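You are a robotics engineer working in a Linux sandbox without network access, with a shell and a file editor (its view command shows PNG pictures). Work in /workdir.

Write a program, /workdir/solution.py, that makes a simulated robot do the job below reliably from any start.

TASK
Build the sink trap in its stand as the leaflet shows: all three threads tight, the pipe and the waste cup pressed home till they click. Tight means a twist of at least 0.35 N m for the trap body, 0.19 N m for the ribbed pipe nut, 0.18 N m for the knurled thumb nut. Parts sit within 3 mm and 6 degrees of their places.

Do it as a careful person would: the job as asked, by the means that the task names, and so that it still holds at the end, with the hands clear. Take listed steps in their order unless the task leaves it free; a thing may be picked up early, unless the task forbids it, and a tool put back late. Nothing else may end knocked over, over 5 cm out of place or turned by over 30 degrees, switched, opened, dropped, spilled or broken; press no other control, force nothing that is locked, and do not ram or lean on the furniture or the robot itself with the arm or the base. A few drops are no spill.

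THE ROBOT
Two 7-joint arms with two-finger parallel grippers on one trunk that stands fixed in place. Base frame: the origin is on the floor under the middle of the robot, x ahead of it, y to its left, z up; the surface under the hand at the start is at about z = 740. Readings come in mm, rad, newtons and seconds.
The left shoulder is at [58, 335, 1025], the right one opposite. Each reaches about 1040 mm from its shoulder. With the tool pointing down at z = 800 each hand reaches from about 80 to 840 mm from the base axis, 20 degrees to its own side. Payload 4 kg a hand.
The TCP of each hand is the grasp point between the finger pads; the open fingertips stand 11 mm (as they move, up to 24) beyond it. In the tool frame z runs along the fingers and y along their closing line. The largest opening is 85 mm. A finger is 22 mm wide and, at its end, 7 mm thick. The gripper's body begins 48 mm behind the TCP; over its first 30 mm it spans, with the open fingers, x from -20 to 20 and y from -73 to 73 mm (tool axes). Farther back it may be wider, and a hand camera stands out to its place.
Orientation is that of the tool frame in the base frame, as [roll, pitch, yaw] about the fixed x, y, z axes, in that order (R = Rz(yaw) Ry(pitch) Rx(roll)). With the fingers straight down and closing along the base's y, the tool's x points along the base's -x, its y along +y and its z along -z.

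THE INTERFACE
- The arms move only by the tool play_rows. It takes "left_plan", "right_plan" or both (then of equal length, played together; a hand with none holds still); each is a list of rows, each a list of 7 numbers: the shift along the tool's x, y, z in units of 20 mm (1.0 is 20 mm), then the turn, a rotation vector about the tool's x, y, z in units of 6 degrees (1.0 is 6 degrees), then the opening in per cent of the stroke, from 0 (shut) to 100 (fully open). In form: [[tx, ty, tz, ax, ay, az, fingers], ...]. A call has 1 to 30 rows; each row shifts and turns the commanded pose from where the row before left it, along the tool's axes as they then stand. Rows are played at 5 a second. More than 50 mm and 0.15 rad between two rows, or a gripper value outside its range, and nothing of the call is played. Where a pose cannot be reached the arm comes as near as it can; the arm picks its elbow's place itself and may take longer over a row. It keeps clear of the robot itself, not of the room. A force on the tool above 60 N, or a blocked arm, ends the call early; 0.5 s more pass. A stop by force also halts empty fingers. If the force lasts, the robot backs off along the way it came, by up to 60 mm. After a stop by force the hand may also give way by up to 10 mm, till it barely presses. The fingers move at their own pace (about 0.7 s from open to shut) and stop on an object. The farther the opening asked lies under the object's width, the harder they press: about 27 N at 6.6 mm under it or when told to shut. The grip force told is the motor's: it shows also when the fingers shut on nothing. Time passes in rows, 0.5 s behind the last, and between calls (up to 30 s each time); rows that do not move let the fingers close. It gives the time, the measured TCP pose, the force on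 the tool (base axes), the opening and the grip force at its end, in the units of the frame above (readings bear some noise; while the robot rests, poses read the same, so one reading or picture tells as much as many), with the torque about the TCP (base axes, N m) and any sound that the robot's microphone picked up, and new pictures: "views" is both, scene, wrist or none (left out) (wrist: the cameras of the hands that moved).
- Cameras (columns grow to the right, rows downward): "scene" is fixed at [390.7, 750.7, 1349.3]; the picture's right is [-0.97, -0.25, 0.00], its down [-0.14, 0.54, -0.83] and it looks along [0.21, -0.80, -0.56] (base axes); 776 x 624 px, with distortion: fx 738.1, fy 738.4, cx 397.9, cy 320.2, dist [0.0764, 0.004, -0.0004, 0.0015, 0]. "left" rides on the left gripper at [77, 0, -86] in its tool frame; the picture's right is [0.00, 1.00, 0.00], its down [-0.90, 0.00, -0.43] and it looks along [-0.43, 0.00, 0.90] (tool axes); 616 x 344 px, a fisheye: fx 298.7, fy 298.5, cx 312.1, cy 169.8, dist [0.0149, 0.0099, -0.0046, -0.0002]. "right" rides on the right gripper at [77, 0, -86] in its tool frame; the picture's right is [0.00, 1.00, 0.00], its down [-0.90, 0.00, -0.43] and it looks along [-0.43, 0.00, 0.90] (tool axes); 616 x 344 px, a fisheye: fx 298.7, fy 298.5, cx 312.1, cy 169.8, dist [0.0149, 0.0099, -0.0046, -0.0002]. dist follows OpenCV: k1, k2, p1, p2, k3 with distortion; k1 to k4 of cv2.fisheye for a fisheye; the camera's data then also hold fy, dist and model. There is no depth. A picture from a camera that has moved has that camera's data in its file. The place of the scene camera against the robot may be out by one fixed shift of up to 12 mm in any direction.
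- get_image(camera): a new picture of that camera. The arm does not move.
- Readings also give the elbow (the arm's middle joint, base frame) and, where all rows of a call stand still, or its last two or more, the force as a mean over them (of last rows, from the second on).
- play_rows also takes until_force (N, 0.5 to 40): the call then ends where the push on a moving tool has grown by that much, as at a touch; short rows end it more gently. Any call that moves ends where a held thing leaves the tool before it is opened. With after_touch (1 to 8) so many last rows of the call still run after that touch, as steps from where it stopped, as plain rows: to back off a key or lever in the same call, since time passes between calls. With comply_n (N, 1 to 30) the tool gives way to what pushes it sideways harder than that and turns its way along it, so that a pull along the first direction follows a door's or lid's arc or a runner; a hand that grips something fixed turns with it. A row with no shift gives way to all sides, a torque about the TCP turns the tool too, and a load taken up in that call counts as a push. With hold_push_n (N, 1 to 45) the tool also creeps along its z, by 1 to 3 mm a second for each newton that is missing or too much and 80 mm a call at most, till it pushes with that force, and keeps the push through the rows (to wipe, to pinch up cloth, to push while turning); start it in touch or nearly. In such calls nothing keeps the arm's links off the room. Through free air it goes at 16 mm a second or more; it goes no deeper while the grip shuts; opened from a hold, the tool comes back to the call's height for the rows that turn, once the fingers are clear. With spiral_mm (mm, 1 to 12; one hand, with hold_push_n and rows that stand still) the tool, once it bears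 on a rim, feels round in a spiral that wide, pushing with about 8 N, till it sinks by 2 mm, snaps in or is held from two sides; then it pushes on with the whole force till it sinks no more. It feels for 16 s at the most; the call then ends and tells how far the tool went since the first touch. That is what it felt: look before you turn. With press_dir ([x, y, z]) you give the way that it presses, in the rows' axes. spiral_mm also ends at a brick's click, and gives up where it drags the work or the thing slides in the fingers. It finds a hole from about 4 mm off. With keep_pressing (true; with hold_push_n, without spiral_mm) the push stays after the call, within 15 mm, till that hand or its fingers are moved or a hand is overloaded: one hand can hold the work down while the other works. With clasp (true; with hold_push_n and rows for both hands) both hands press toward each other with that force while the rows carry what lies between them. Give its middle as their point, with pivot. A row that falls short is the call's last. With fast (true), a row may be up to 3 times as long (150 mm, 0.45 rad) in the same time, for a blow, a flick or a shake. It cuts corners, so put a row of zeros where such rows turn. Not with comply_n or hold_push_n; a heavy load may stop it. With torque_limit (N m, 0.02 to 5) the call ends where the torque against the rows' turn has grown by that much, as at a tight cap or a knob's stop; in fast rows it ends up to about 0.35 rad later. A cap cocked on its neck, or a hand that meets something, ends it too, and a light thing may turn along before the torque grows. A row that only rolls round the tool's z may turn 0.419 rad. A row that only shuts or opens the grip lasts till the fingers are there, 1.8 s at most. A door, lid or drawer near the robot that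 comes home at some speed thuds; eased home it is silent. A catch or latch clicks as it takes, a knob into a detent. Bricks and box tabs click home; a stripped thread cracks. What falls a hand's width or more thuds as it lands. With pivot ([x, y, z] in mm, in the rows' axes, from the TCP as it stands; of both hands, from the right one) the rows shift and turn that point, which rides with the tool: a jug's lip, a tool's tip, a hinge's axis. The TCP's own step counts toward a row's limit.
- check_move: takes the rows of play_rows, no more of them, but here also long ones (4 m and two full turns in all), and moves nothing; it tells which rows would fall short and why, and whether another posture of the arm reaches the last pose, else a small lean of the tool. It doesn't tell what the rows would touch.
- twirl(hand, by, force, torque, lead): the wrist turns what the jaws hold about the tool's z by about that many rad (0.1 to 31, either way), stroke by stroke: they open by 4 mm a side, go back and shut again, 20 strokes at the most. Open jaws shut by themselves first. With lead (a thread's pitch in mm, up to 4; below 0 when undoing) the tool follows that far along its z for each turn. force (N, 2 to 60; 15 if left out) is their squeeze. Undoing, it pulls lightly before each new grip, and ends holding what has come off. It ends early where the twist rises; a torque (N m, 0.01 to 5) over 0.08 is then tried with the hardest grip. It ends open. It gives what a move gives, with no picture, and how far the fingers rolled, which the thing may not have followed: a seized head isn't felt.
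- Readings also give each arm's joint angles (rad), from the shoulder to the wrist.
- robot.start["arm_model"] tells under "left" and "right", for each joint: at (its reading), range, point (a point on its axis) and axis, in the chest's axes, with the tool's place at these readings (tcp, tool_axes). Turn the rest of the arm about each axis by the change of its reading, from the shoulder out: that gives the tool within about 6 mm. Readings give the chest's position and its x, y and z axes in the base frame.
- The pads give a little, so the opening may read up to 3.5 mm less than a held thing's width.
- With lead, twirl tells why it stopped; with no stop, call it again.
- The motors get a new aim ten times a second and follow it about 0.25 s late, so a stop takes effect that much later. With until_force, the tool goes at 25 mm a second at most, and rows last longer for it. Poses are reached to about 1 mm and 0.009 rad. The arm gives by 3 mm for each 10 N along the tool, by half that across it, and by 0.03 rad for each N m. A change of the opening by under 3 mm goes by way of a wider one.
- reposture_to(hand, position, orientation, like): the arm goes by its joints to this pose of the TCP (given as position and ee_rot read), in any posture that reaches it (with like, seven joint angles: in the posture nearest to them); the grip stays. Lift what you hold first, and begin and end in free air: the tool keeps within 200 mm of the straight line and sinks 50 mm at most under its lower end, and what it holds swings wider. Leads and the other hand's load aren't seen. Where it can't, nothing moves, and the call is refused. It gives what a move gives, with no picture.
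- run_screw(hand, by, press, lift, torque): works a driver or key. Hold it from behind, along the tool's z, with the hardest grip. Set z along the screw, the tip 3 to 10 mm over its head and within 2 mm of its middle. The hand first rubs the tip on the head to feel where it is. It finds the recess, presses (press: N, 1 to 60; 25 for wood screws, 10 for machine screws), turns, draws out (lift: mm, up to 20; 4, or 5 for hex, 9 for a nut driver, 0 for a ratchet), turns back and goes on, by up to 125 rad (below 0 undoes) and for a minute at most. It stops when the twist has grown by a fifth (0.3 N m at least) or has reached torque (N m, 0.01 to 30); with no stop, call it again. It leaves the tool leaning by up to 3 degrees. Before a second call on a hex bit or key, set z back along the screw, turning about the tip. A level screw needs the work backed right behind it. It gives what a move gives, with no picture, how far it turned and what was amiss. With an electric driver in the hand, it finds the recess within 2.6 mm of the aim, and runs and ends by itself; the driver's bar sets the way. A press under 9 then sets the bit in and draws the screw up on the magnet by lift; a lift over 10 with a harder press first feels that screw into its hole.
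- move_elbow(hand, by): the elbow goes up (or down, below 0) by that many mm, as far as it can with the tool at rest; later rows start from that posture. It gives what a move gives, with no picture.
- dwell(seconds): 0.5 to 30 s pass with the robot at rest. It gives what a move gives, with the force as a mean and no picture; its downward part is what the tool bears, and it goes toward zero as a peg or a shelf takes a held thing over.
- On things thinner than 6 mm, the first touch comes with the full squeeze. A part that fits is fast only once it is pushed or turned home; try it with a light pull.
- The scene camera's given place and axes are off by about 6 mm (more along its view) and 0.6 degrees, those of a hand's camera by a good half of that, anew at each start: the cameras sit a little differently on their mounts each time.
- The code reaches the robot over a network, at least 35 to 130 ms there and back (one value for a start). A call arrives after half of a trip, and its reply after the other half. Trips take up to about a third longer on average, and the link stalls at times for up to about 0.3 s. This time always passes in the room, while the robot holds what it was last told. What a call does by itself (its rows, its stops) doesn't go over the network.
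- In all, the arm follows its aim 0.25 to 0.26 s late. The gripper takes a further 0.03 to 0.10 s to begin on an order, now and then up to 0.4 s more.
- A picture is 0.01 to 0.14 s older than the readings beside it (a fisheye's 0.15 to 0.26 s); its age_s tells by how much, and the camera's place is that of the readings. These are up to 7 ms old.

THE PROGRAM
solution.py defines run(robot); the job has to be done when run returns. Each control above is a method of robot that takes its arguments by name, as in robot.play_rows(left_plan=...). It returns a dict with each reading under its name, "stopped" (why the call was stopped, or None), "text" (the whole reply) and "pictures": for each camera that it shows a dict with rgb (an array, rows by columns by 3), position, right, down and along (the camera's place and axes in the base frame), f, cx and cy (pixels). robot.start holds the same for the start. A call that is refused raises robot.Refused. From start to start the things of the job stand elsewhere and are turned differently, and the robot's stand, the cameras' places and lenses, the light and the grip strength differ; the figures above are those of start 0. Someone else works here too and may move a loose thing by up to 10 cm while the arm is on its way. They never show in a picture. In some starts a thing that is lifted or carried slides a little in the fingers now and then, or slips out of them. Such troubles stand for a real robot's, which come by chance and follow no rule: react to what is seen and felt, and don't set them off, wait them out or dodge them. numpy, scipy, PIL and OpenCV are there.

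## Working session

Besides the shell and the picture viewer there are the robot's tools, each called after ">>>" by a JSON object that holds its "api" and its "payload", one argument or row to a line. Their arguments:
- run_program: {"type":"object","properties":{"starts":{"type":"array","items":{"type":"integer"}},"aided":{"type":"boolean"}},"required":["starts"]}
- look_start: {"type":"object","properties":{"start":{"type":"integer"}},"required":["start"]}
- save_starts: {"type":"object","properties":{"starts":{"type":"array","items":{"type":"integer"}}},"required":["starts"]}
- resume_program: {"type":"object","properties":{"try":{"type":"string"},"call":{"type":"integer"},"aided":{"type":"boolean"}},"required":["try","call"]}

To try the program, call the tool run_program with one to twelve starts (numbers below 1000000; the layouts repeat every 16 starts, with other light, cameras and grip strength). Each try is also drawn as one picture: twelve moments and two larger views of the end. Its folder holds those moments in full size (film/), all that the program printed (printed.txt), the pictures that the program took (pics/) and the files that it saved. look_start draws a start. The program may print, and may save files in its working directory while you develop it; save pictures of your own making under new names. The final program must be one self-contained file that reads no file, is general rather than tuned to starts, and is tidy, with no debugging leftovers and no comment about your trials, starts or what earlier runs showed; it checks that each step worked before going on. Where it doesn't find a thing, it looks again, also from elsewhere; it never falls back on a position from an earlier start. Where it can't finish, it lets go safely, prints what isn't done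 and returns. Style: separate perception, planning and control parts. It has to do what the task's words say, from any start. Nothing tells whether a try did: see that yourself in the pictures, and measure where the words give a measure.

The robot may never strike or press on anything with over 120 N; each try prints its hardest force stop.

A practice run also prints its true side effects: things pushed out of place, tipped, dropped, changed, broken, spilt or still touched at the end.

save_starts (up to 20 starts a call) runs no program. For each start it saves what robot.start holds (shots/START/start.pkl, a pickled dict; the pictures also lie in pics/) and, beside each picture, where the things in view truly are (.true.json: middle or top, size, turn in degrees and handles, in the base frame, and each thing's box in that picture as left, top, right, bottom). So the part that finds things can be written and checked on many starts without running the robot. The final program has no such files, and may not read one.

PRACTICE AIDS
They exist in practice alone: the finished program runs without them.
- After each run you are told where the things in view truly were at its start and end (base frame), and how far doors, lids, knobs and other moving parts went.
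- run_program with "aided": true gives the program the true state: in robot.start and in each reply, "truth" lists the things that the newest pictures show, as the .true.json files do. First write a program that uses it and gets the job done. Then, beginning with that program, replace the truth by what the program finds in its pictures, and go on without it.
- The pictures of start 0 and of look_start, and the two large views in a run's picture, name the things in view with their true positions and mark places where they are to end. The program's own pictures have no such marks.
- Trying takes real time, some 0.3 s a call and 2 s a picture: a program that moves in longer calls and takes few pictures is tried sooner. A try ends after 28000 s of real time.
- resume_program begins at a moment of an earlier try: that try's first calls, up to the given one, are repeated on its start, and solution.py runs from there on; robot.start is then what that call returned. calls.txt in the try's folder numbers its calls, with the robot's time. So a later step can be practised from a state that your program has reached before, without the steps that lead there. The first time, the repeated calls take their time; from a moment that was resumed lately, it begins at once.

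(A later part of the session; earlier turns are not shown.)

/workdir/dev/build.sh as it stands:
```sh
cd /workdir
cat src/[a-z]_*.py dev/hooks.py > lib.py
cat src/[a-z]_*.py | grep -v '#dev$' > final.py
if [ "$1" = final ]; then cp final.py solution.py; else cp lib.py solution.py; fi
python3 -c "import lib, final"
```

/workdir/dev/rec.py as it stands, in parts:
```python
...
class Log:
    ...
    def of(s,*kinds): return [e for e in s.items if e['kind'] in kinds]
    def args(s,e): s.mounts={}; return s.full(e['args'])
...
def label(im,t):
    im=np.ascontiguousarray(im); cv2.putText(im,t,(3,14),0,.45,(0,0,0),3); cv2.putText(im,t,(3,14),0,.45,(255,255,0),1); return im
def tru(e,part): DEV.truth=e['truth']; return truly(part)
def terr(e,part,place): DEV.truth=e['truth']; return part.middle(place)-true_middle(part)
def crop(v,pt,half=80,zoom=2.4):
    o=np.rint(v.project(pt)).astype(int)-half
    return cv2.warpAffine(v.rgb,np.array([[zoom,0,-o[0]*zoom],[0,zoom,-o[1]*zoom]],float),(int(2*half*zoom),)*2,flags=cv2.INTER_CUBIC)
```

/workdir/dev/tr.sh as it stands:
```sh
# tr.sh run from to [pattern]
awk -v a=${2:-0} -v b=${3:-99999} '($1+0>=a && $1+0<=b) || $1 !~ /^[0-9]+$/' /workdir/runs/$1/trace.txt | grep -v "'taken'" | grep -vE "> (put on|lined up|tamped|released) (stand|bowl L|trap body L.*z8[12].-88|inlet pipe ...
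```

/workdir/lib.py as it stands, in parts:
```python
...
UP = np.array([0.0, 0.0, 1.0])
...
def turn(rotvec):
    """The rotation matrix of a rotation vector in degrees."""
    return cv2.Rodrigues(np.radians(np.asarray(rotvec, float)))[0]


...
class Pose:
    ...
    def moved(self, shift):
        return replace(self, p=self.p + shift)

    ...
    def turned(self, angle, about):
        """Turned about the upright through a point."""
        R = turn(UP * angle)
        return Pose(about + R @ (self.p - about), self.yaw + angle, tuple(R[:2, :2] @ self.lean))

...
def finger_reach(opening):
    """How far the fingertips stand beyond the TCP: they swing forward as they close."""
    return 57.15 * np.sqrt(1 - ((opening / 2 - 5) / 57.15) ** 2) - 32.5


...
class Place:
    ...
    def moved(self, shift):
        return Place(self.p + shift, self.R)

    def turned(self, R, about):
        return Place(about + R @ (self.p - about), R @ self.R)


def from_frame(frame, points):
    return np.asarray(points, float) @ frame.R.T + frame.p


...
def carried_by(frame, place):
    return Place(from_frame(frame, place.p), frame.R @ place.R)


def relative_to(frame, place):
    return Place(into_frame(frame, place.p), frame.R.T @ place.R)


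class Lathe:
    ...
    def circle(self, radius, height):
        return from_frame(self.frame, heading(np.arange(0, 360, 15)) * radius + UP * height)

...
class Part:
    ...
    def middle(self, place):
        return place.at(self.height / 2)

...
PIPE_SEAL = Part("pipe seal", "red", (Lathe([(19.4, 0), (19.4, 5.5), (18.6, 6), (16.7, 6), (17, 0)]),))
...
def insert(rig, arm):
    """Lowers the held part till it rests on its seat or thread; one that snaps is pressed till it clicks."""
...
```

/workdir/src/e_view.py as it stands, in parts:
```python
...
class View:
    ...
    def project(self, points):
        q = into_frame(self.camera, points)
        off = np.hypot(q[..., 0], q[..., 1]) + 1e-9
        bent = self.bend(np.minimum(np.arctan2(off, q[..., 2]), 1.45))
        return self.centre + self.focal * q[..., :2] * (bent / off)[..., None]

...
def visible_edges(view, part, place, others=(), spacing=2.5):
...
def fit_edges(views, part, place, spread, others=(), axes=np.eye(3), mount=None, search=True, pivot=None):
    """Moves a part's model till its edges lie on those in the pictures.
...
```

```bash
cd /workdir && W=230 sh dev/tr.sh 036_start58 0 9999 | tail -50 | head -44; echo; W=230 sh dev/tr.sh 036_start54 0 9999 | grep -B6 -A6 PRINT | head -60
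```

```text
 220 #121 > lifted waste cup L([777. 39.8 779.1] t0.1 y0) err [1. -0.1 0.3] T(776 40 z779-828 t0 y-128)
 220 #121 set down waste cup P([347.4 61.4 786.3] y150 l[13. -7.])
 225 #123 in hand waste cup [-0.2 -0.2 0.6] [0.1 -1. -0.] edges 0.62 -> 0.62
 225 #123 set down waste cup P([346.7 61.7 786.9] y150 l[14. -8.])
 230 #125 touched [0.7 -0.7 -0.5]
 232 #127 > set down waste cup L([350.7 59.2 740.] t0.0 y-15) err [0.7 -0.8 0.3] T(350 60 z740-788 t0 y-143)
 232 #127 grasp sink gasket ('right', P([651.3 -234.1 776.9] y-180 l[0. -0.]), 0, 14.4)
 240 #132 again sink gasket L([651.3 -209.6 754.1] t0.8 y0) a1780 s0.95 e0.70
 240 #132 > close sink gasket L([651.3 -209.6 754.] t0.0 y0) err [1.3 0.4 0.2] T(650 -210 z754-758 t0 y-90)
 251 #140 gripped sink gasket 8.3 40.6 [0.5 0.7 0.2] [0.7 0.5 -0.2]
 252 #141 > lifted sink gasket L([650.9 -211.2 788.5] t0.1 y-0) err [-1.1 -0.2 -0.3] T(652 -211 z789-794 t1 y-94)
 255 #143 in hand sink gasket [0.9 -0.2 -1.1] [2.4 -0.4 0.] edges 0.73 -> 0.73
 255 #143 upright waste cup [0.9 0.3 -0.1] yaw 0.0 edges 0.70/255
 255 #143 > tower waste cup L([351.6 59.5 740.] t0.0 y0) err [1.6 -0.5 0.2] T(350 60 z740-788 t0 y-143)
 262 #149 > lined up sink gasket L([350.9 59.8 794.9] t0.3 y45) err [-0.1 -0.2 -2.8] T(351 60 z796-804 t3 y-51)
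 262 #149 > lined up waste cup L([351.6 59.5 740.] t0.0 y0) err [1.6 -0.5 0.2] T(350 60 z740-788 t0 y-143)
 263 #151 in hand sink gasket [-0. 0. 0.2] [-0.4 0.8 -0.] edges 0.68 -> 0.68
 263 #151 upright waste cup [-0.2 0.1 -0.] yaw -0.0 edges 0.60/170
 263 #151 > tower waste cup L([351.4 59.6 740.] t0.0 y-0) err [1.4 -0.4 0.2] T(350 60 z740-788 t0 y-143)
 273 #161 low [-0.2 0.5 1.1] [-0.1 0.5 -0.1] L([0.4 -24.6 22.] t178.0 y-0) T(351 61 z784-796 t7 y-51) T(350 60 z740-788 t0 y-143)
 275 #163 > released sink gasket L([351.4 59.6 780.] t0.0 y0) err [0.4 0.6 -0.8] T(351 59 z780-787 t2 y-54)
 275 #163 > released waste cup L([351.4 59.6 740.] t0.0 y-0) err [1.4 -0.4 0.2] T(350 60 z740-788 t0 y-143)
 276 #164 PRINT sink gasket released T(351 59 z780-787 t2 y-54) on T(350 60 z740-788 t0 y-143)
 278 #166 seal sink gasket seated 0.86 [0.9 -0.1 0.1] t0.7 best 0.86 [0.9 -0.1 0.1] t0.7 colour 1.00
 278 #166 PRINT end T(351 59 z780-787 t2 y-54)
 278 #166 == ring pipe seal
 278 #166 grasp pipe seal ('right', P([748.7 -106. 779.6] y-165 l[3. 1.]), 6, 12.8)
 284 #170 again pipe seal L([746. -89.7 753.1] t1.0 y-0) a741 s0.95 e0.79
 284 #170 > close pipe seal L([746.4 -89.7 754.] t0.0 y-0) err [1.4 0.3 -0.] T(745 -90 z754-760 t0 y-90)
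 296 #178 gripped pipe seal 6.7 40.8 [0.7 0.7 0.5] [-0.4 -0.7 0.6]
 298 #179 > lifted pipe seal L([745.6 -87.9 787.9] t0.1 y0) err [-1.4 0. -1.1] T(747 -88 z786-797 t8 y-95)
 302 #181 in hand pipe seal [0.4 0.1 0.1] [0.4 -0.3 0.] edges 0.59 -> 0.59
 302 #181 upright inlet pipe [1.3 0.6 -0.] yaw 0.0 edges 0.65/149
 302 #181 > tower inlet pipe L([391.6 201.9 740.] t0.0 y0) err [1.6 -0.1 0.] T(390 202 z740-818 t0 y89)
 309 #187 > lined up pipe seal L([391. 201.9 824.6] t0.4 y45) err [-0.1 -0.2 -1.4] T(391 202 z823-834 t7 y-50)
 309 #187 > lined up inlet pipe L([391.6 201.9 740.] t0.0 y0) err [1.6 -0.1 0.] T(390 202 z740-818 t0 y89)
 310 #189 in hand pipe seal [-0.1 0.3 0.2] [-0. -0.4 0.] edges 0.60 -> 0.60
 310 #189 upright inlet pipe [0.1 -0. 0.] yaw 0.0 edges 0.63/100
 310 #189 > tower inlet pipe L([391.7 201.9 740.] t0.0 y0) err [1.7 -0.1 0.] T(390 202 z740-818 t0 y89)
 315 #193 ! ['stopped in row 2 (right hand): the held thing left the tool; the commanded pose is now the measured one']
 315 #193 PRINT While trying to ring pipe seal: the pipe seal left the fingers.
 326 #199 == ring pipe seal
 346 #212 found pipe seal L([362.7 173.8 740.2] t0.9 y0) a484 s0.27 e0.73
 346 #212 > located pipe seal L([362.7 173.8 740.2] t0.9 y0) err [0.7 -2.2 0.2] T(362 176 z740-746 t180 y170)

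 83 #33 mount [-0.7 0. -4.7 0. 0.1 -0.1] [-1.9 -0.3 -2.9 -0.1 0.3 -0.1] [649.8 -311.3 753.9] [0.8 0.8 0.8 0.8 0.7 0.8]
 83 #33 == ring bowl seal
 83 #33 grasp bowl seal ('left', P([697.8 94.1 776.9] y165 l[0. -0.]), 0, 12.4)
 96 #38 again bowl seal L([704.3 119. 753.7] t0.4 y0) a941 s0.75 e0.85
 96 #38 > close bowl seal L([704.4 118.9 754.] t0.0 y-0) err [-0.6 -1.1 -0.] T(705 120 z754-758 t0 y-90)
 102 #41 gripped bowl seal 6.4 38.9 [-0.2 -0.2 0.4] [-0.3 0.6 0.7]
 104 #42 PRINT While trying to ring bowl seal: the bowl seal left the fingers.
 107 #44 ! ['stopped in row 1 (left hand): the held thing left the tool; the commanded pose is now the measured one']
 107 #44 == ring bowl seal
 129 #57 found bowl seal L([703.4 110.2 752.3] t12.6 y0) a1876 s0.44 e0.78
 129 #57 > located bowl seal L([703.4 110.2 752.3] t12.6 y0) err [-0.5 -2.2 -1.8] T(704 112 z747-765 t14 y-90)
 129 #57 grasp bowl seal ('left', P([681.7 92.3 774.7] y119 l[-1. 13.]), 0, 12.4)
 135 #61 again bowl seal L([703.8 111.1 753.9] t12.9 y0) a951 s0.76 e0.75
 135 #61 > close bowl seal L([703.8 111.1 753.9] t12.9 y0) err [-0.2 -1.4 -0.1] T(704 112 z747-765 t14 y-90)
 143 #66 ! ['stopped in row 1 (left hand): the held thing left the tool; the commanded pose is now the measured one']
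 143 #66 PRINT While trying to ring bowl seal: a move was stopped: stopped in row 1 (left hand): the held thing left the tool; the commanded pose is now the measured one.
 152 #72 == ring sink gasket
 152 #72 grasp sink gasket ('right', P([649.8 -335.6 776.9] y-180 l[0. -0.]), 0, 14.4)
 158 #76 again sink gasket L([649.6 -311.1 753.2] t0.4 y-0) a1756 s0.95 e0.73
 158 #76 > close sink gasket L([649.8 -311.3 754.] t0.0 y-0) err [-0.2 -1.3 0.2] T(650 -310 z754-758 t0 y-90)
 169 #84 gripped sink gasket 8.8 39.6 [0.6 0.4 0.5] [0.1 0.4 0.7]
 170 #85 > lifted sink gasket L([649.5 -311.4 788.6] t0.1 y0) err [-0.5 -0.4 -0.2] T(650 -311 z787-795 t3 y-91)
--
 180 #95 in hand sink gasket [0.1 0.1 0.1] [0.4 0.2 0.] edges 0.82 -> 0.82
 180 #95 upright waste cup [0.3 0.5 -0.1] yaw -0.0 edges 0.62/161
 180 #95 > tower waste cup L([563.4 -130.3 747.] t0.0 y0) err [0.4 -1.3 0.2] T(563 -129 z747-795 t0 y76)
 188 #103 low [0.7 -0. -0.6] [-1.4 -0.1 0.6] L([-0.3 -23.5 23.1] t177.7 y-0) T(564 -129 z787-796 t4 y-76) T(563 -129 z747-795 t0 y75)
 190 #105 > released sink gasket L([563.4 -130.3 787.] t0.0 y0) err [-0.6 -1.3 0.2] T(564 -129 z787-791 t0 y-76)
 190 #105 > released waste cup L([563.4 -130.3 747.] t0.0 y0) err [0.4 -1.3 0.2] T(563 -129 z747-795 t0 y75)
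 191 #106 PRINT sink gasket released T(564 -129 z787-791 t0 y-76) on T(563 -129 z747-795 t0 y75)
 193 #108 seal sink gasket seated 0.81 [0.3 -0.2 -0.4] t1.3 best 0.81 [0.3 -0.2 -0.4] t1.3 colour 1.00
 193 #108 PRINT end T(564 -129 z787-791 t0 y-76)
 193 #108 == ring pipe seal
 196 #109 grasp inlet pipe ('right', P([770.5 -76.3 820.6] y-165 l[10. 3.]), 10, 47)
 205 #113 again inlet pipe L([772.4 -75.4 746.] t0.3 y0) a1050 s0.31 e0.72
 205 #113 > close inlet pipe L([772.8 -75.2 747.] t0.1 y0) err [-0.2 -1.2 -0.] T(773 -74 z747-825 t0 y17)
 218 #121 gripped inlet pipe 30.7 40.0 [-0.1 0.6 0.2] [0.7 -0.4 -0.5]
 219 #122 > lifted inlet pipe L([771.5 -74.7 780.6] t0.2 y0) err [-0.6 -0.7 -0.4] T(772 -74 z780-859 t1 y17)
--
 257 #149 in hand pipe seal [-0. 0.2 0.1] [-0.5 -0.2 0.] edges 0.89 -> 0.89
 257 #149 upright inlet pipe [-0.1 0.3 0.] yaw -0.0 edges 0.65/118
 257 #149 > tower inlet pipe L([410.7 1.2 740.] t0.0 y-0) err [-0.3 -1.8 0.] T(411 3 z740-818 t0 y31)
 266 #158 low [0.1 0.2 0.1] [0.3 0.2 0.3] L([-1.9 -15.6 25.3] t179.4 y-45) T(411 3 z814-827 t8 y-5) T(411 3 z740-818 t0 y31)
 268 #160 > released pipe seal L([410.7 1.2 763.5] t0.0 y0) err [-0.3 -1.8 -47.5] T(411 3 z804-824 t15 y1)
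 268 #160 > released inlet pipe L([410.7 1.2 740.] t0.0 y-0) err [-0.3 -1.8 0.] T(411 3 z740-818 t0 y31)
 270 #161 PRINT pipe seal released T(411 3 z804-824 t15 y1) on T(411 3 z740-818 t0 y31)
 271 #163 seal pipe seal seated 0.37 [1.7 1.7 -0.3] t0.1 best 0.79 [0.5 0.1 47.3] t17.7 colour 1.00
 280 #169 closed 38.9 [0.5 0.3 -0.2] 0.0
 282 #171 > centred pipe seal L([410.7 1.2 763.5] t0.0 y0) err [-1.3 -1.8 23.5] T(412 3 z740-746 t0 y0)
 282 #171 > centred inlet pipe L([410.7 1.2 740.] t0.0 y-0) err [-1.3 -1.8 0.] T(412 3 z740-818 t0 y31)
 294 #177 tamp pipe seal -4.0 [0. -0.1 -0.9] 32.8
 295 #178 > tamped pipe seal L([410.7 1.2 763.5] t0.0 y0) err [-1.3 -1.8 23.5] T(412 3 z740-746 t0 y0)
--
 366 #226 > centred pipe seal L([410.7 1.2 763.5] t0.0 y0) err [-1.3 -0.8 23.5] T(412 2 z740-746 t0 y0)
 366 #226 > centred inlet pipe L([410.7 1.2 740.] t0.0 y-0) err [-1.3 -0.8 0.] T(412 2 z740-818 t0 y30)
 377 #232 tamp pipe seal -3.9 [0.7 -0.1 0.5] 32.8
 378 #233 > tamped pipe seal L([410.7 1.2 763.5] t0.0 y0) err [-1.3 -0.8 23.5] T(412 2 z740-746 t0 y0)
 378 #233 > tamped inlet pipe L([410.7 1.2 740.] t0.0 y-0) err [-1.3 -0.8 0.] T(412 2 z740-818 t0 y29)
 380 #235 seal pipe seal seated 0.54 [1.7 1.3 -0.2] t0.6 best 0.54 [1.7 1.3 -0.2] t0.6 colour 0.43
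 380 #235 PRINT end T(412 2 z740-746 t0 y0)
```

```bash
cd /workdir && for d in runs/036_*; do grep -E "grasp (pipe seal|bowl seal|sink gasket)|gripped (pipe seal|bowl seal|sink gasket)|lifted (pipe seal|bowl seal|sink gasket)|in hand (pipe seal|bowl seal|sink gasket)" $d/trace.txt | sed -E 's/([0-9]\.[0-9])[0-9]{3,}/\1/g; s/  +/ /g; s/\[ /[/g; s/ \]/]/g' | awk -v d=$d '/grasp/{g=$0; sub(/.*l\[/,"l[",g); n=$4$5} /gripped/{z=$6" "$8" "$9" "$10} /lifted/{t=$0; sub(/.*T\(/,"",t); f=1} /in hand/{if(f){h=$0; sub(/.*in hand [a-z]* [a-z]*/,"",h); print substr(d,15), n, g, "|", z, "|", t, "|", h; f=0}}'; done
```

```text
49 bowlseal l[0. -0.]), 0, 12.4) | 6.4 [-0.6 -0.8 -0.4] | 707 219 z788-794 t2 y-93) |  [0.5 -0.7 -0.9] [1.5 0.4 0.] edges 0.88 -> 0.88
49 sinkgasket l[0. -0.]), 0, 14.4) | 8.5 [-0. -0.1 -0.3] | 652 -211 z788-795 t2 y-94) |  [2. -0.1 -0.2] [1.2 -0.3 0.] edges 0.88 -> 0.88
49 pipeseal l[2. 1.]), 6, 12.8) | 6.8 [0.1 0.2 0.] | 748 -87 z786-795 t4 y-96) |  [0.3 0.4 0.6] [-1.3 -0.5 0.] edges 0.53 -> 0.53
50 bowlseal l[0. -0.]), 0, 12.4) | 6.3 [-0.1 -0.8 0.2] | 707 170 z790-796 t1 y-90) |  [0.4 -0.4 -1.] [1.7 0. 0.] edges 0.91 -> 0.91
50 sinkgasket l[0. -0.]), 0, 14.4) | 8.3 [0.1 0.1 0.3] | 651 -258 z787-793 t1 y-89) |  [0.4 -0.9 -0.6] [0.8 0.4 0.] edges 0.83 -> 0.83
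50 pipeseal l[-1. 1.]), 0, 12.8) | 6.9 [0.2 0.7 -0.] | 745 -139 z787-795 t3 y-89) |  [0.1 -0.9 -1.] [2.2 -0.7 -0.] edges 0.82 -> 0.82
50 pipeseal l[-0. -0.]), 0, 12.8) | 6.7 [0.2 -0.5 -0.1] | 469 40 z775-782 t1 y-75) |  [-0.1 -0.6 -0.7] [1.5 -0.8 -0.] edges 0.84 -> 0.84
51 bowlseal l[0. -0.]), 0, 12.4) | 6.4 [0.1 0.3 0.1] | 705 70 z789-798 t4 y-88) |  [-0.2 1. -0.9] [2.8 0.2 0.] edges 0.79 -> 0.79
51 sinkgasket l[0. -0.]), 0, 14.4) | 9.0 [-0.2 -0.1 0.2] | 648 -361 z787-793 t2 y-90) |  [-0.2 0.7 -0.] [1. -0.2 0.] edges 0.87 -> 0.87
51 pipeseal l[-2. 1.]), 0, 12.8) | 6.7 [0.5 1.3 -0.2] | 745 -240 z787-795 t3 y-92) |  [-1.5 0.9 -0.4] [1.4 -1.2 -0.] edges 0.76 -> 0.76
52 bowlseal l[0. -0.]), 0, 12.4) | 6.4 [-0.1 -0. 0.4] | 658 126 z788-798 t5 y-93) |  [1.6 -0.2 -1.6] [3.9 -1.4 -0.] edges 0.91 -> 0.91
52 sinkgasket l[0. -0.]), 0, 14.4) | 9.2 [-0.5 -0. -0.2] | 598 -303 z788-796 t3 y-93) |  [0.8 0.9 -0.2] [1.7 -1.2 0.] edges 0.79 -> 0.79
52 pipeseal l[-4. 2.]), 0, 12.8) | 6.6 [0.3 -0.2 0.3] | 694 -183 z787-798 t7 y-92) |  [-0.4 0.4 -0.4] [2.2 0.1 -0.] edges 0.71 -> 0.71
53 bowlseal l[0. -0.]), 0, 12.4) | 6.3 [0.2 0.2 -0.1] | 705 121 z789-795 t0 y-92) |  [0.2 0.1 -0.2] [0.6 -0.1 0.] edges 0.92 -> 0.92
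53 sinkgasket l[0. -0.]), 0, 14.4) | 8.2 [0. -0.1 0.6] | 649 -309 z789-795 t1 y-89) |  [0.5 -0.7 -1.1] [1.7 -0.3 0.] edges 0.89 -> 0.89
53 pipeseal l[4. 4.]), 6, 12.8) | 6.7 [-0.1 0.4 -0.2] | 744 -188 z787-797 t5 y-92) |  [0.2 -0.7 -0.6] [1.7 0.7 0.] edges 0.71 -> 0.71
53 pipeseal l[0. -0.]), 0, 12.8) | 6.6 [-0.3 -0. 0.1] | 370 203 z777-783 t0 y-77) |  [-0.3 -0.6 -0.6] [0.9 -0.7 -0.] edges 0.84 -> 0.84
54 sinkgasket l[0. -0.]), 0, 14.4) | 8.8 [0.6 0.4 0.5] | 650 -311 z787-795 t3 y-91) |  [0.1 0.8 -0.4] [1.9 -0.3 0.] edges 0.86 -> 0.86
54 pipeseal l[-2. 1.]), 0, 12.8) | 6.6 [0. -0.4 1.2] | 744 -192 z788-794 t1 y-93) |  [-1.6 0.4 -0.5] [1.1 0.1 -0.] edges 0.87 -> 0.87
55 bowlseal l[0. -0.]), 0, 12.4) | 6.5 [-0.1 0. -0.3] | 706 121 z787-793 t1 y-89) |  [-0.3 -0.6 -0.5] [0.6 0.2 -0.] edges 0.89 -> 0.89
55 sinkgasket l[0. 0.]), 0, 14.4) | 8.5 [-0.1 0.2 0.1] | 649 -308 z788-794 t1 y-89) |  [1.1 -1.3 -0.8] [1. 0.1 0.] edges 0.77 -> 0.77
55 pipeseal l[4. 4.]), 6, 12.8) | 6.9 [-0.9 -0.4 0.2] | 744 -188 z787-799 t8 y-90) |  [0.9 -1.2 -2.] [4.9 6.2 0.4] edges 0.47 -> 0.60
55 pipeseal l[-0. -0.]), 0, 12.8) | 6.9 [-0.8 -0.3 0.1] | 349 -40 z775-783 t2 y-106) |  [-0.5 -1.1 -1.2] [3.1 -0.8 -0.] edges 0.71 -> 0.71
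57 bowlseal l[0. -0.]), 0, 12.4) | 6.6 [-0.3 0. -0.1] | 703 121 z787-795 t3 y-89) |  [-0.4 0.8 -0.8] [2.3 0.1 -0.] edges 0.90 -> 0.90
57 sinkgasket l[0. -0.]), 0, 14.4) | 8.3 [0.1 0.3 -0.] | 649 -308 z789-794 t1 y-89) |  [-0.8 -0.2 -0.3] [0.4 0.5 -0.] edges 0.89 -> 0.89
57 pipeseal l[-2. 1.]), 0, 12.8) | 7.0 [0.4 0.1 -0.4] | 745 -190 z789-798 t4 y-93) |  [-0.4 0.3 -0.8] [2.6 -1.2 -0.] edges 0.68 -> 0.68
58 bowlseal l[0. -0.]), 0, 12.4) | 6.4 [0.3 -0.7 0.] | 708 219 z787-798 t5 y-94) |  [1.3 -0.3 -1.1] [2.6 -1.6 0.] edges 0.91 -> 0.91
58 sinkgasket l[0. -0.]), 0, 14.4) | 8.3 [0.5 0.7 0.2] | 652 -211 z789-794 t1 y-94) |  [0.9 -0.2 -1.1] [2.4 -0.4 0.] edges 0.73 -> 0.73
58 pipeseal l[3. 1.]), 6, 12.8) | 6.7 [0.7 0.7 0.5] | 747 -88 z786-797 t8 y-95) |  [0.4 0.1 0.1] [0.4 -0.3 0.] edges 0.59 -> 0.59
59 bowlseal l[5. -5.]), 0, 12.4) | 6.2 [0.3 -0.2 0.4] | 623 186 z780-796 t8 y-89) |  [-0.3 0.8 -0.5] [1.6 -0.7 -0.] edges 0.87 -> 0.87
59 sinkgasket l[0. -0.]), 0, 14.4) | 8.3 [-0.1 -0.1 -0.4] | 599 -261 z788-794 t2 y-87) |  [-1.2 0.4 -0.4] [1.1 0.3 -0.] edges 0.91 -> 0.91
59 pipeseal l[4. 3.]), 6, 12.8) | 6.9 [0.3 -0. 0.] | 695 -141 z789-797 t1 y-87) |  [-1. 0.3 -0.3] [1.1 0.2 -0.] edges 0.84 -> 0.84
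59 pipeseal l[-0. -0.]), 0, 12.8) | 6.7 [0.4 0.2 -0.4] | 350 81 z776-782 t1 y-73) |  [-0.8 0.5 0.1] [0. -0.1 -0.] edges 0.83 -> 0.83
60 bowlseal l[0. -0.]), 0, 12.4) | 6.3 [0.3 -0.5 0.3] | 705 119 z786-796 t5 y-93) |  [1.6 0.4 -1.4] [3.9 -1.8 -0.] edges 0.91 -> 0.91
60 sinkgasket l[0. -0.]), 0, 14.4) | 8.4 [-0.2 -0.2 0.3] | 650 -310 z787-797 t5 y-94) |  [0.4 0.9 -1.2] [3.9 -0.5 0.] edges 0.85 -> 0.85
60 pipeseal l[-1. -2.]), 3, 12.8) | 6.8 [0.2 -0. 0.1] | 746 -190 z787-795 t3 y-92) |  [0.6 0.5 0.4] [-0.6 -1.8 0.] edges 0.73 -> 0.73
63 bowlseal l[0. -0.]), 0, 12.4) | 6.7 [-0.1 0.2 -0.3] | 656 118 z787-797 t5 y-93) |  [0.8 0.1 -2.] [4.3 -1.2 -0.] edges 0.93 -> 0.93
63 sinkgasket l[0. -0.]), 0, 14.4) | 8.4 [0.2 -0.2 0.4] | 601 -310 z788-795 t3 y-93) |  [-0.2 0.5 0.9] [-1.5 -1.2 0.] edges 0.63 -> 0.63
63 pipeseal l[-2. 1.]), 0, 12.8) | 6.8 [-0.2 0.2 0.2] | 696 -190 z788-798 t5 y-94) |  [-1.1 0.9 -0.2] [0.9 -1.7 0.] edges 0.61 -> 0.61
```

```bash
cd /workdir && sh dev/build.sh && sed -n 1,40p dev/data.py | grep -A14 "def overlay" ; cat > w/s1.py <<'E'
from rec import *
ims=[]
for n in (58,52,63,57,49,55,54,51):
    L=Log(f'036_start{n}')
    for e in L.of('find_in_hand'):
        v,part,hold=L.args(e)
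        if part is PIPE_SEAL:
            out=L.out(e) or hold
            pl=carried_by(v.tool,out)
            a=crop(v,part.middle(pl),55,3.4)
            ed=visible_edges(v,part,pl)
            o=np.rint(v.project(part.middle(pl))).astype(int)-55
            for p in ed.pixels: cv2.circle(a,tuple(int(x) for x in (p-o)*3.4),1,(0,255,255),-1)
            ims.append(label(a,f'{n} '+tru(e,part)))
            break
from PIL import Image
Image.fromarray(np.vstack([np.hstack(ims[:4]),np.hstack(ims[4:8])])).save('w/a.png')
E
PYTHONPATH=dev python3 w/s1.py
```

```text
def overlay(v,items,zoom=4,box=None,half=60):
    c=v.project(items[0][0].middle(items[0][1])) if box is None else np.array(box,float)
    o=np.rint(c).astype(int)-half
    im=cv2.warpAffine(v.rgb.astype(np.uint8),np.array([[zoom,0,-o[0]*zoom],[0,zoom,-o[1]*zoom]],float),(int(2*half*zoom),)*2,flags=cv2.INTER_CUBIC)
    for i,(P,pl) in enumerate(items):
        px=visible_edges(v,P,pl,items[:i]+items[i+1:]).pixels
        for q in (px-o)*zoom: cv2.circle(im,tuple(np.rint(q*16).astype(int)),14,(255,0,255),-1,cv2.LINE_AA,4)
    return imTraceback (most recent call last):
  File "/workdir/w/s1.py", line 1, in <module>
    from rec import *
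  File "/workdir/dev/rec.py", line 2, in <module>
    import lib; from lib import *
    ^^^^^^^^^^
  File "/workdir/lib.py", line 12, in <module>
    import cv2
ModuleNotFoundError: No module named 'cv2'
```

View /workdir/w/a.png

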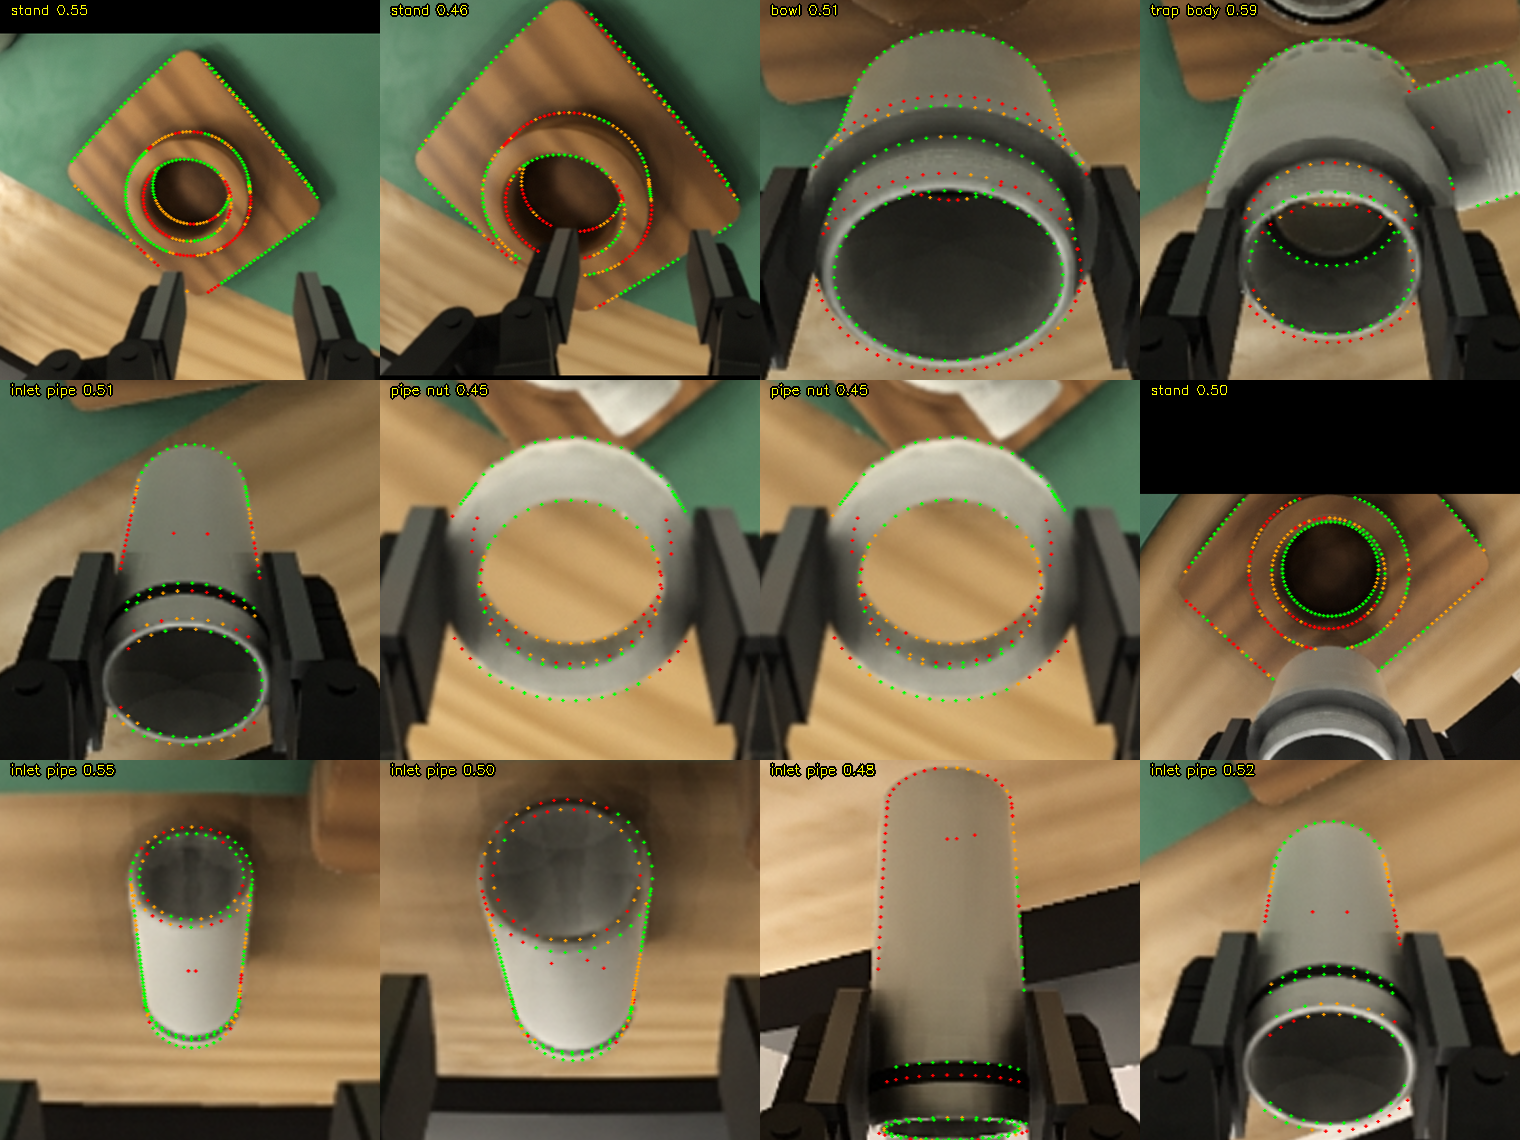

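```bash
cd /workdir && sed -i '1i import sys; sys.path.insert(0,"/workdir/dev")' w/s1.py && python3 w/s1.py
```

```text
(no output)
```

View /workdir/w/a.png

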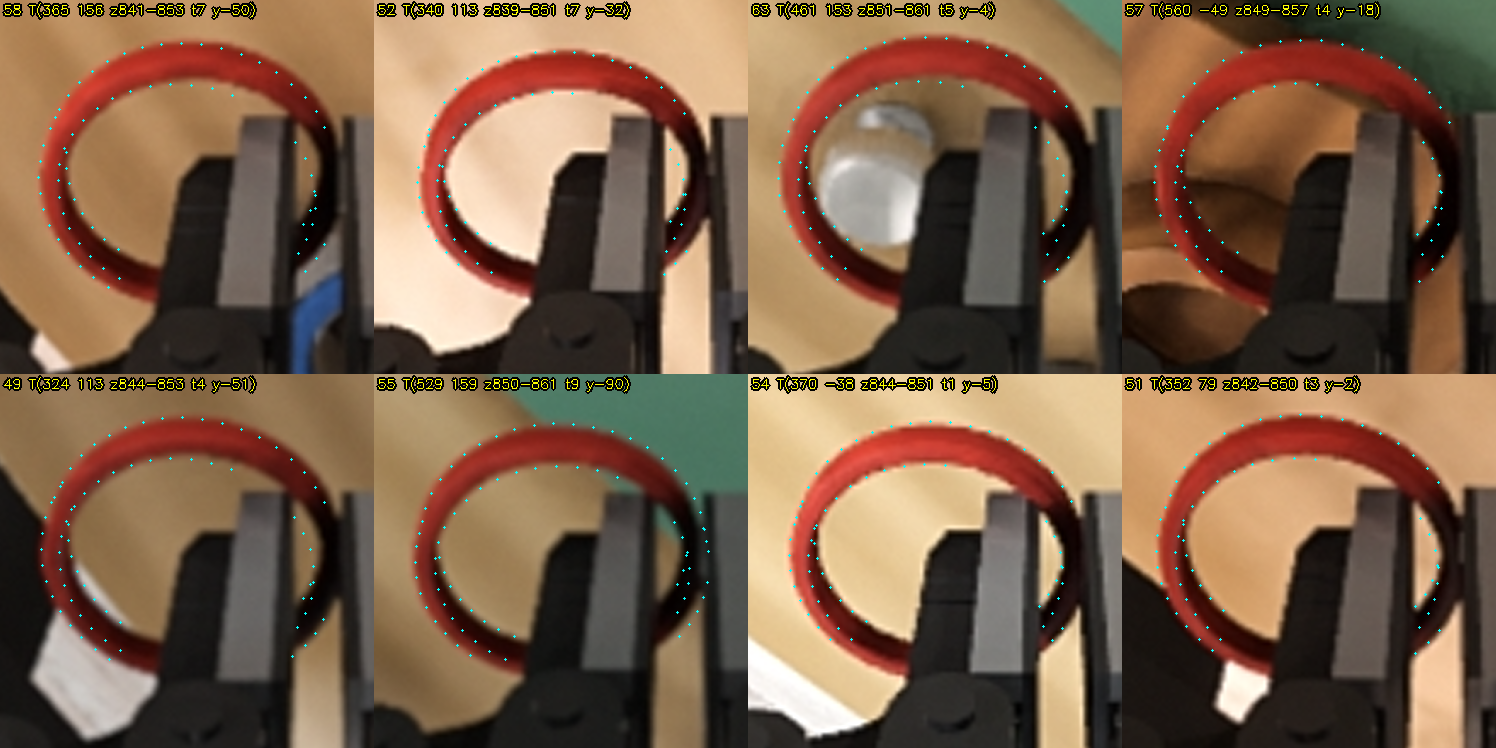

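```bash
cd /workdir && cat > w/s2.py <<'E'
import sys; sys.path.insert(0,"/workdir/dev")
from rec import *
import time
def rv(h): 
    a=h.axis; return np.degrees([a[0],a[1]])
for n in (58,52,63,57,49,55,54,51,50,53,59,60):
    L=Log(f'036_start{n}')
    for e in L.of('find_in_hand'):
        v,part,hold=L.args(e)
        if part is PIPE_SEAL:
            out=L.out(e) or hold
            pads = UP * (finger_reach(v.opening) - 2)
            def ff(g,sp): return fit_edges([v], part, carried_by(v.tool, g), sp, axes=v.tool.R, pivot=from_frame(v.tool, pads))
            f0=ff(out,[.1]*6)
            t=time.time()
            gs=[hold.turned(turn([a,b,0]),pads).moved(UP*z) for a in (-5,0,5) for b in (-6,0,6) for z in (0,)]
            fs=[ff(g,(1.0,0.8,1.0,3,3,.1)) for g in gs]
            b=max(fs,key=lambda f:f.edges); h=relative_to(v.tool,b.place)
            print(n,tru(e,part)[-18:],'old %.2f'%f0.edges,part.middle(out),rv(out),'t%.1f'%f0.place.tilt,terr(e,part,f0.place),'| new %.2f'%b.edges,part.middle(h),rv(h),'t%.1f'%b.place.tilt,terr(e,part,b.place),'%.1fs'%(time.time()-t))
            break
E
OMP_NUM_THREADS=1 python3 w/s2.py
```

```text
58  z841-853 t7 y-50) old 0.60 [ -0.5 -16.   22.8] [3.3 0.4] t0.3 [-0.5 -1.  -0.8] | new 0.71 [  0.7 -15.4  22. ] [0.4 6. ] t6.2 [ 0.7 -0.3  0.1] 0.4s
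52  z839-851 t7 y-32) old 0.71 [ -0.6 -15.6  21.5] [-0.1  2.2] t1.7 [ 0.7 -0.7 -0.8] | new 0.83 [  0.3 -15.   20.6] [-2.8  6.1] t6.2 [ 1.7 -0.2  0.1] 0.2s
63 3 z851-861 t5 y-4) old 0.64 [ -0.8 -15.2  21.6] [1.7 0.9] t2.2 [ 0.2 -0.8 -1.6] | new 0.78 [  0.1 -14.5  20.7] [1.9 4.3] t4.9 [ 1.2 -0.6 -0.7] 0.2s
57  z849-857 t4 y-18) old 0.66 [ -0.5 -15.7  20.3] [1.2 2.6] t2.9 [ 0.4 -0.4  0.2] | new 0.68 [ -0.3 -15.5  20.1] [1.5 3.6] t3.9 [ 0.6 -0.4  0.5] 0.2s
49  z844-853 t4 y-51) old 0.51 [  0.2 -15.8  22.8] [ 3.5 -1.3] t1.1 [ 0.6 -0.  -0.8] | new 0.68 [  0.7 -15.1  22.4] [3.3 3.2] t3.6 [ 1.5  0.1 -0.3] 0.2s
55  z850-861 t9 y-90) old 0.62 [  1.6 -17.1  20.5] [-0.2  5. ] t8.1 [0.7 1.7 1. ] | new 0.75 [  1.1 -17.6  21.2] [0.3 4.9] t7.6 [0.1 1.8 0.2] 0.2s
54 8 z844-851 t1 y-5) old 0.87 [ -1.9 -15.7  22.2] [-0.1  1.1] t0.9 [-0.2 -1.5 -0.5] | new 0.88 [ -1.7 -15.6  21.9] [-0.3  0.8] t0.7 [ 0.  -1.4 -0.1] 0.1s
51 9 z842-850 t3 y-2) old 0.79 [ -0.9 -15.1  21. ] [1.2 1.4] t1.6 [-0.1 -1.   0. ] | new 0.84 [ -0.9 -14.9  21. ] [3.6 1.3] t3.6 [-0.  -1.1  0.1] 0.2s
50  z849-857 t3 y-89) old 0.84 [ -0.  -16.9  20.5] [0.7 2.2] t2.2 [0.6 0.9 0.4] | new 0.87 [ -0.2 -17.1  20.6] [1.  1.6] t1.7 [0.5 1.  0.3] 0.3s
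53 z848-858 t5 y-107) old 0.72 [ -0.1 -16.7  21.4] [5.3 1.7] t1.9 [-0.4  0.1 -0.3] | new 0.81 [  0.3 -16.9  21.2] [1.6 3.5] t5.7 [-0.1  0.4 -0.2] 0.2s
59 z849-856 t1 y-102) old 0.85 [ -1.3 -15.8  21.9] [5.8 1.1] t1.0 [-0.7 -1.  -0.1] | new 0.85 [ -1.2 -15.7  21.7] [5.5 1. ] t1.0 [-0.6 -1.   0. ] 0.2s
60 0 z850-858 t2 y-9) old 0.73 [  0.8 -15.6  22. ] [ 4.8 -0.6] t2.1 [ 0.7 -0.2 -0.7] | new 0.79 [  1.  -15.3  21.9] [5.1 1.6] t2.8 [ 0.9 -0.4 -0.5] 0.1s
```

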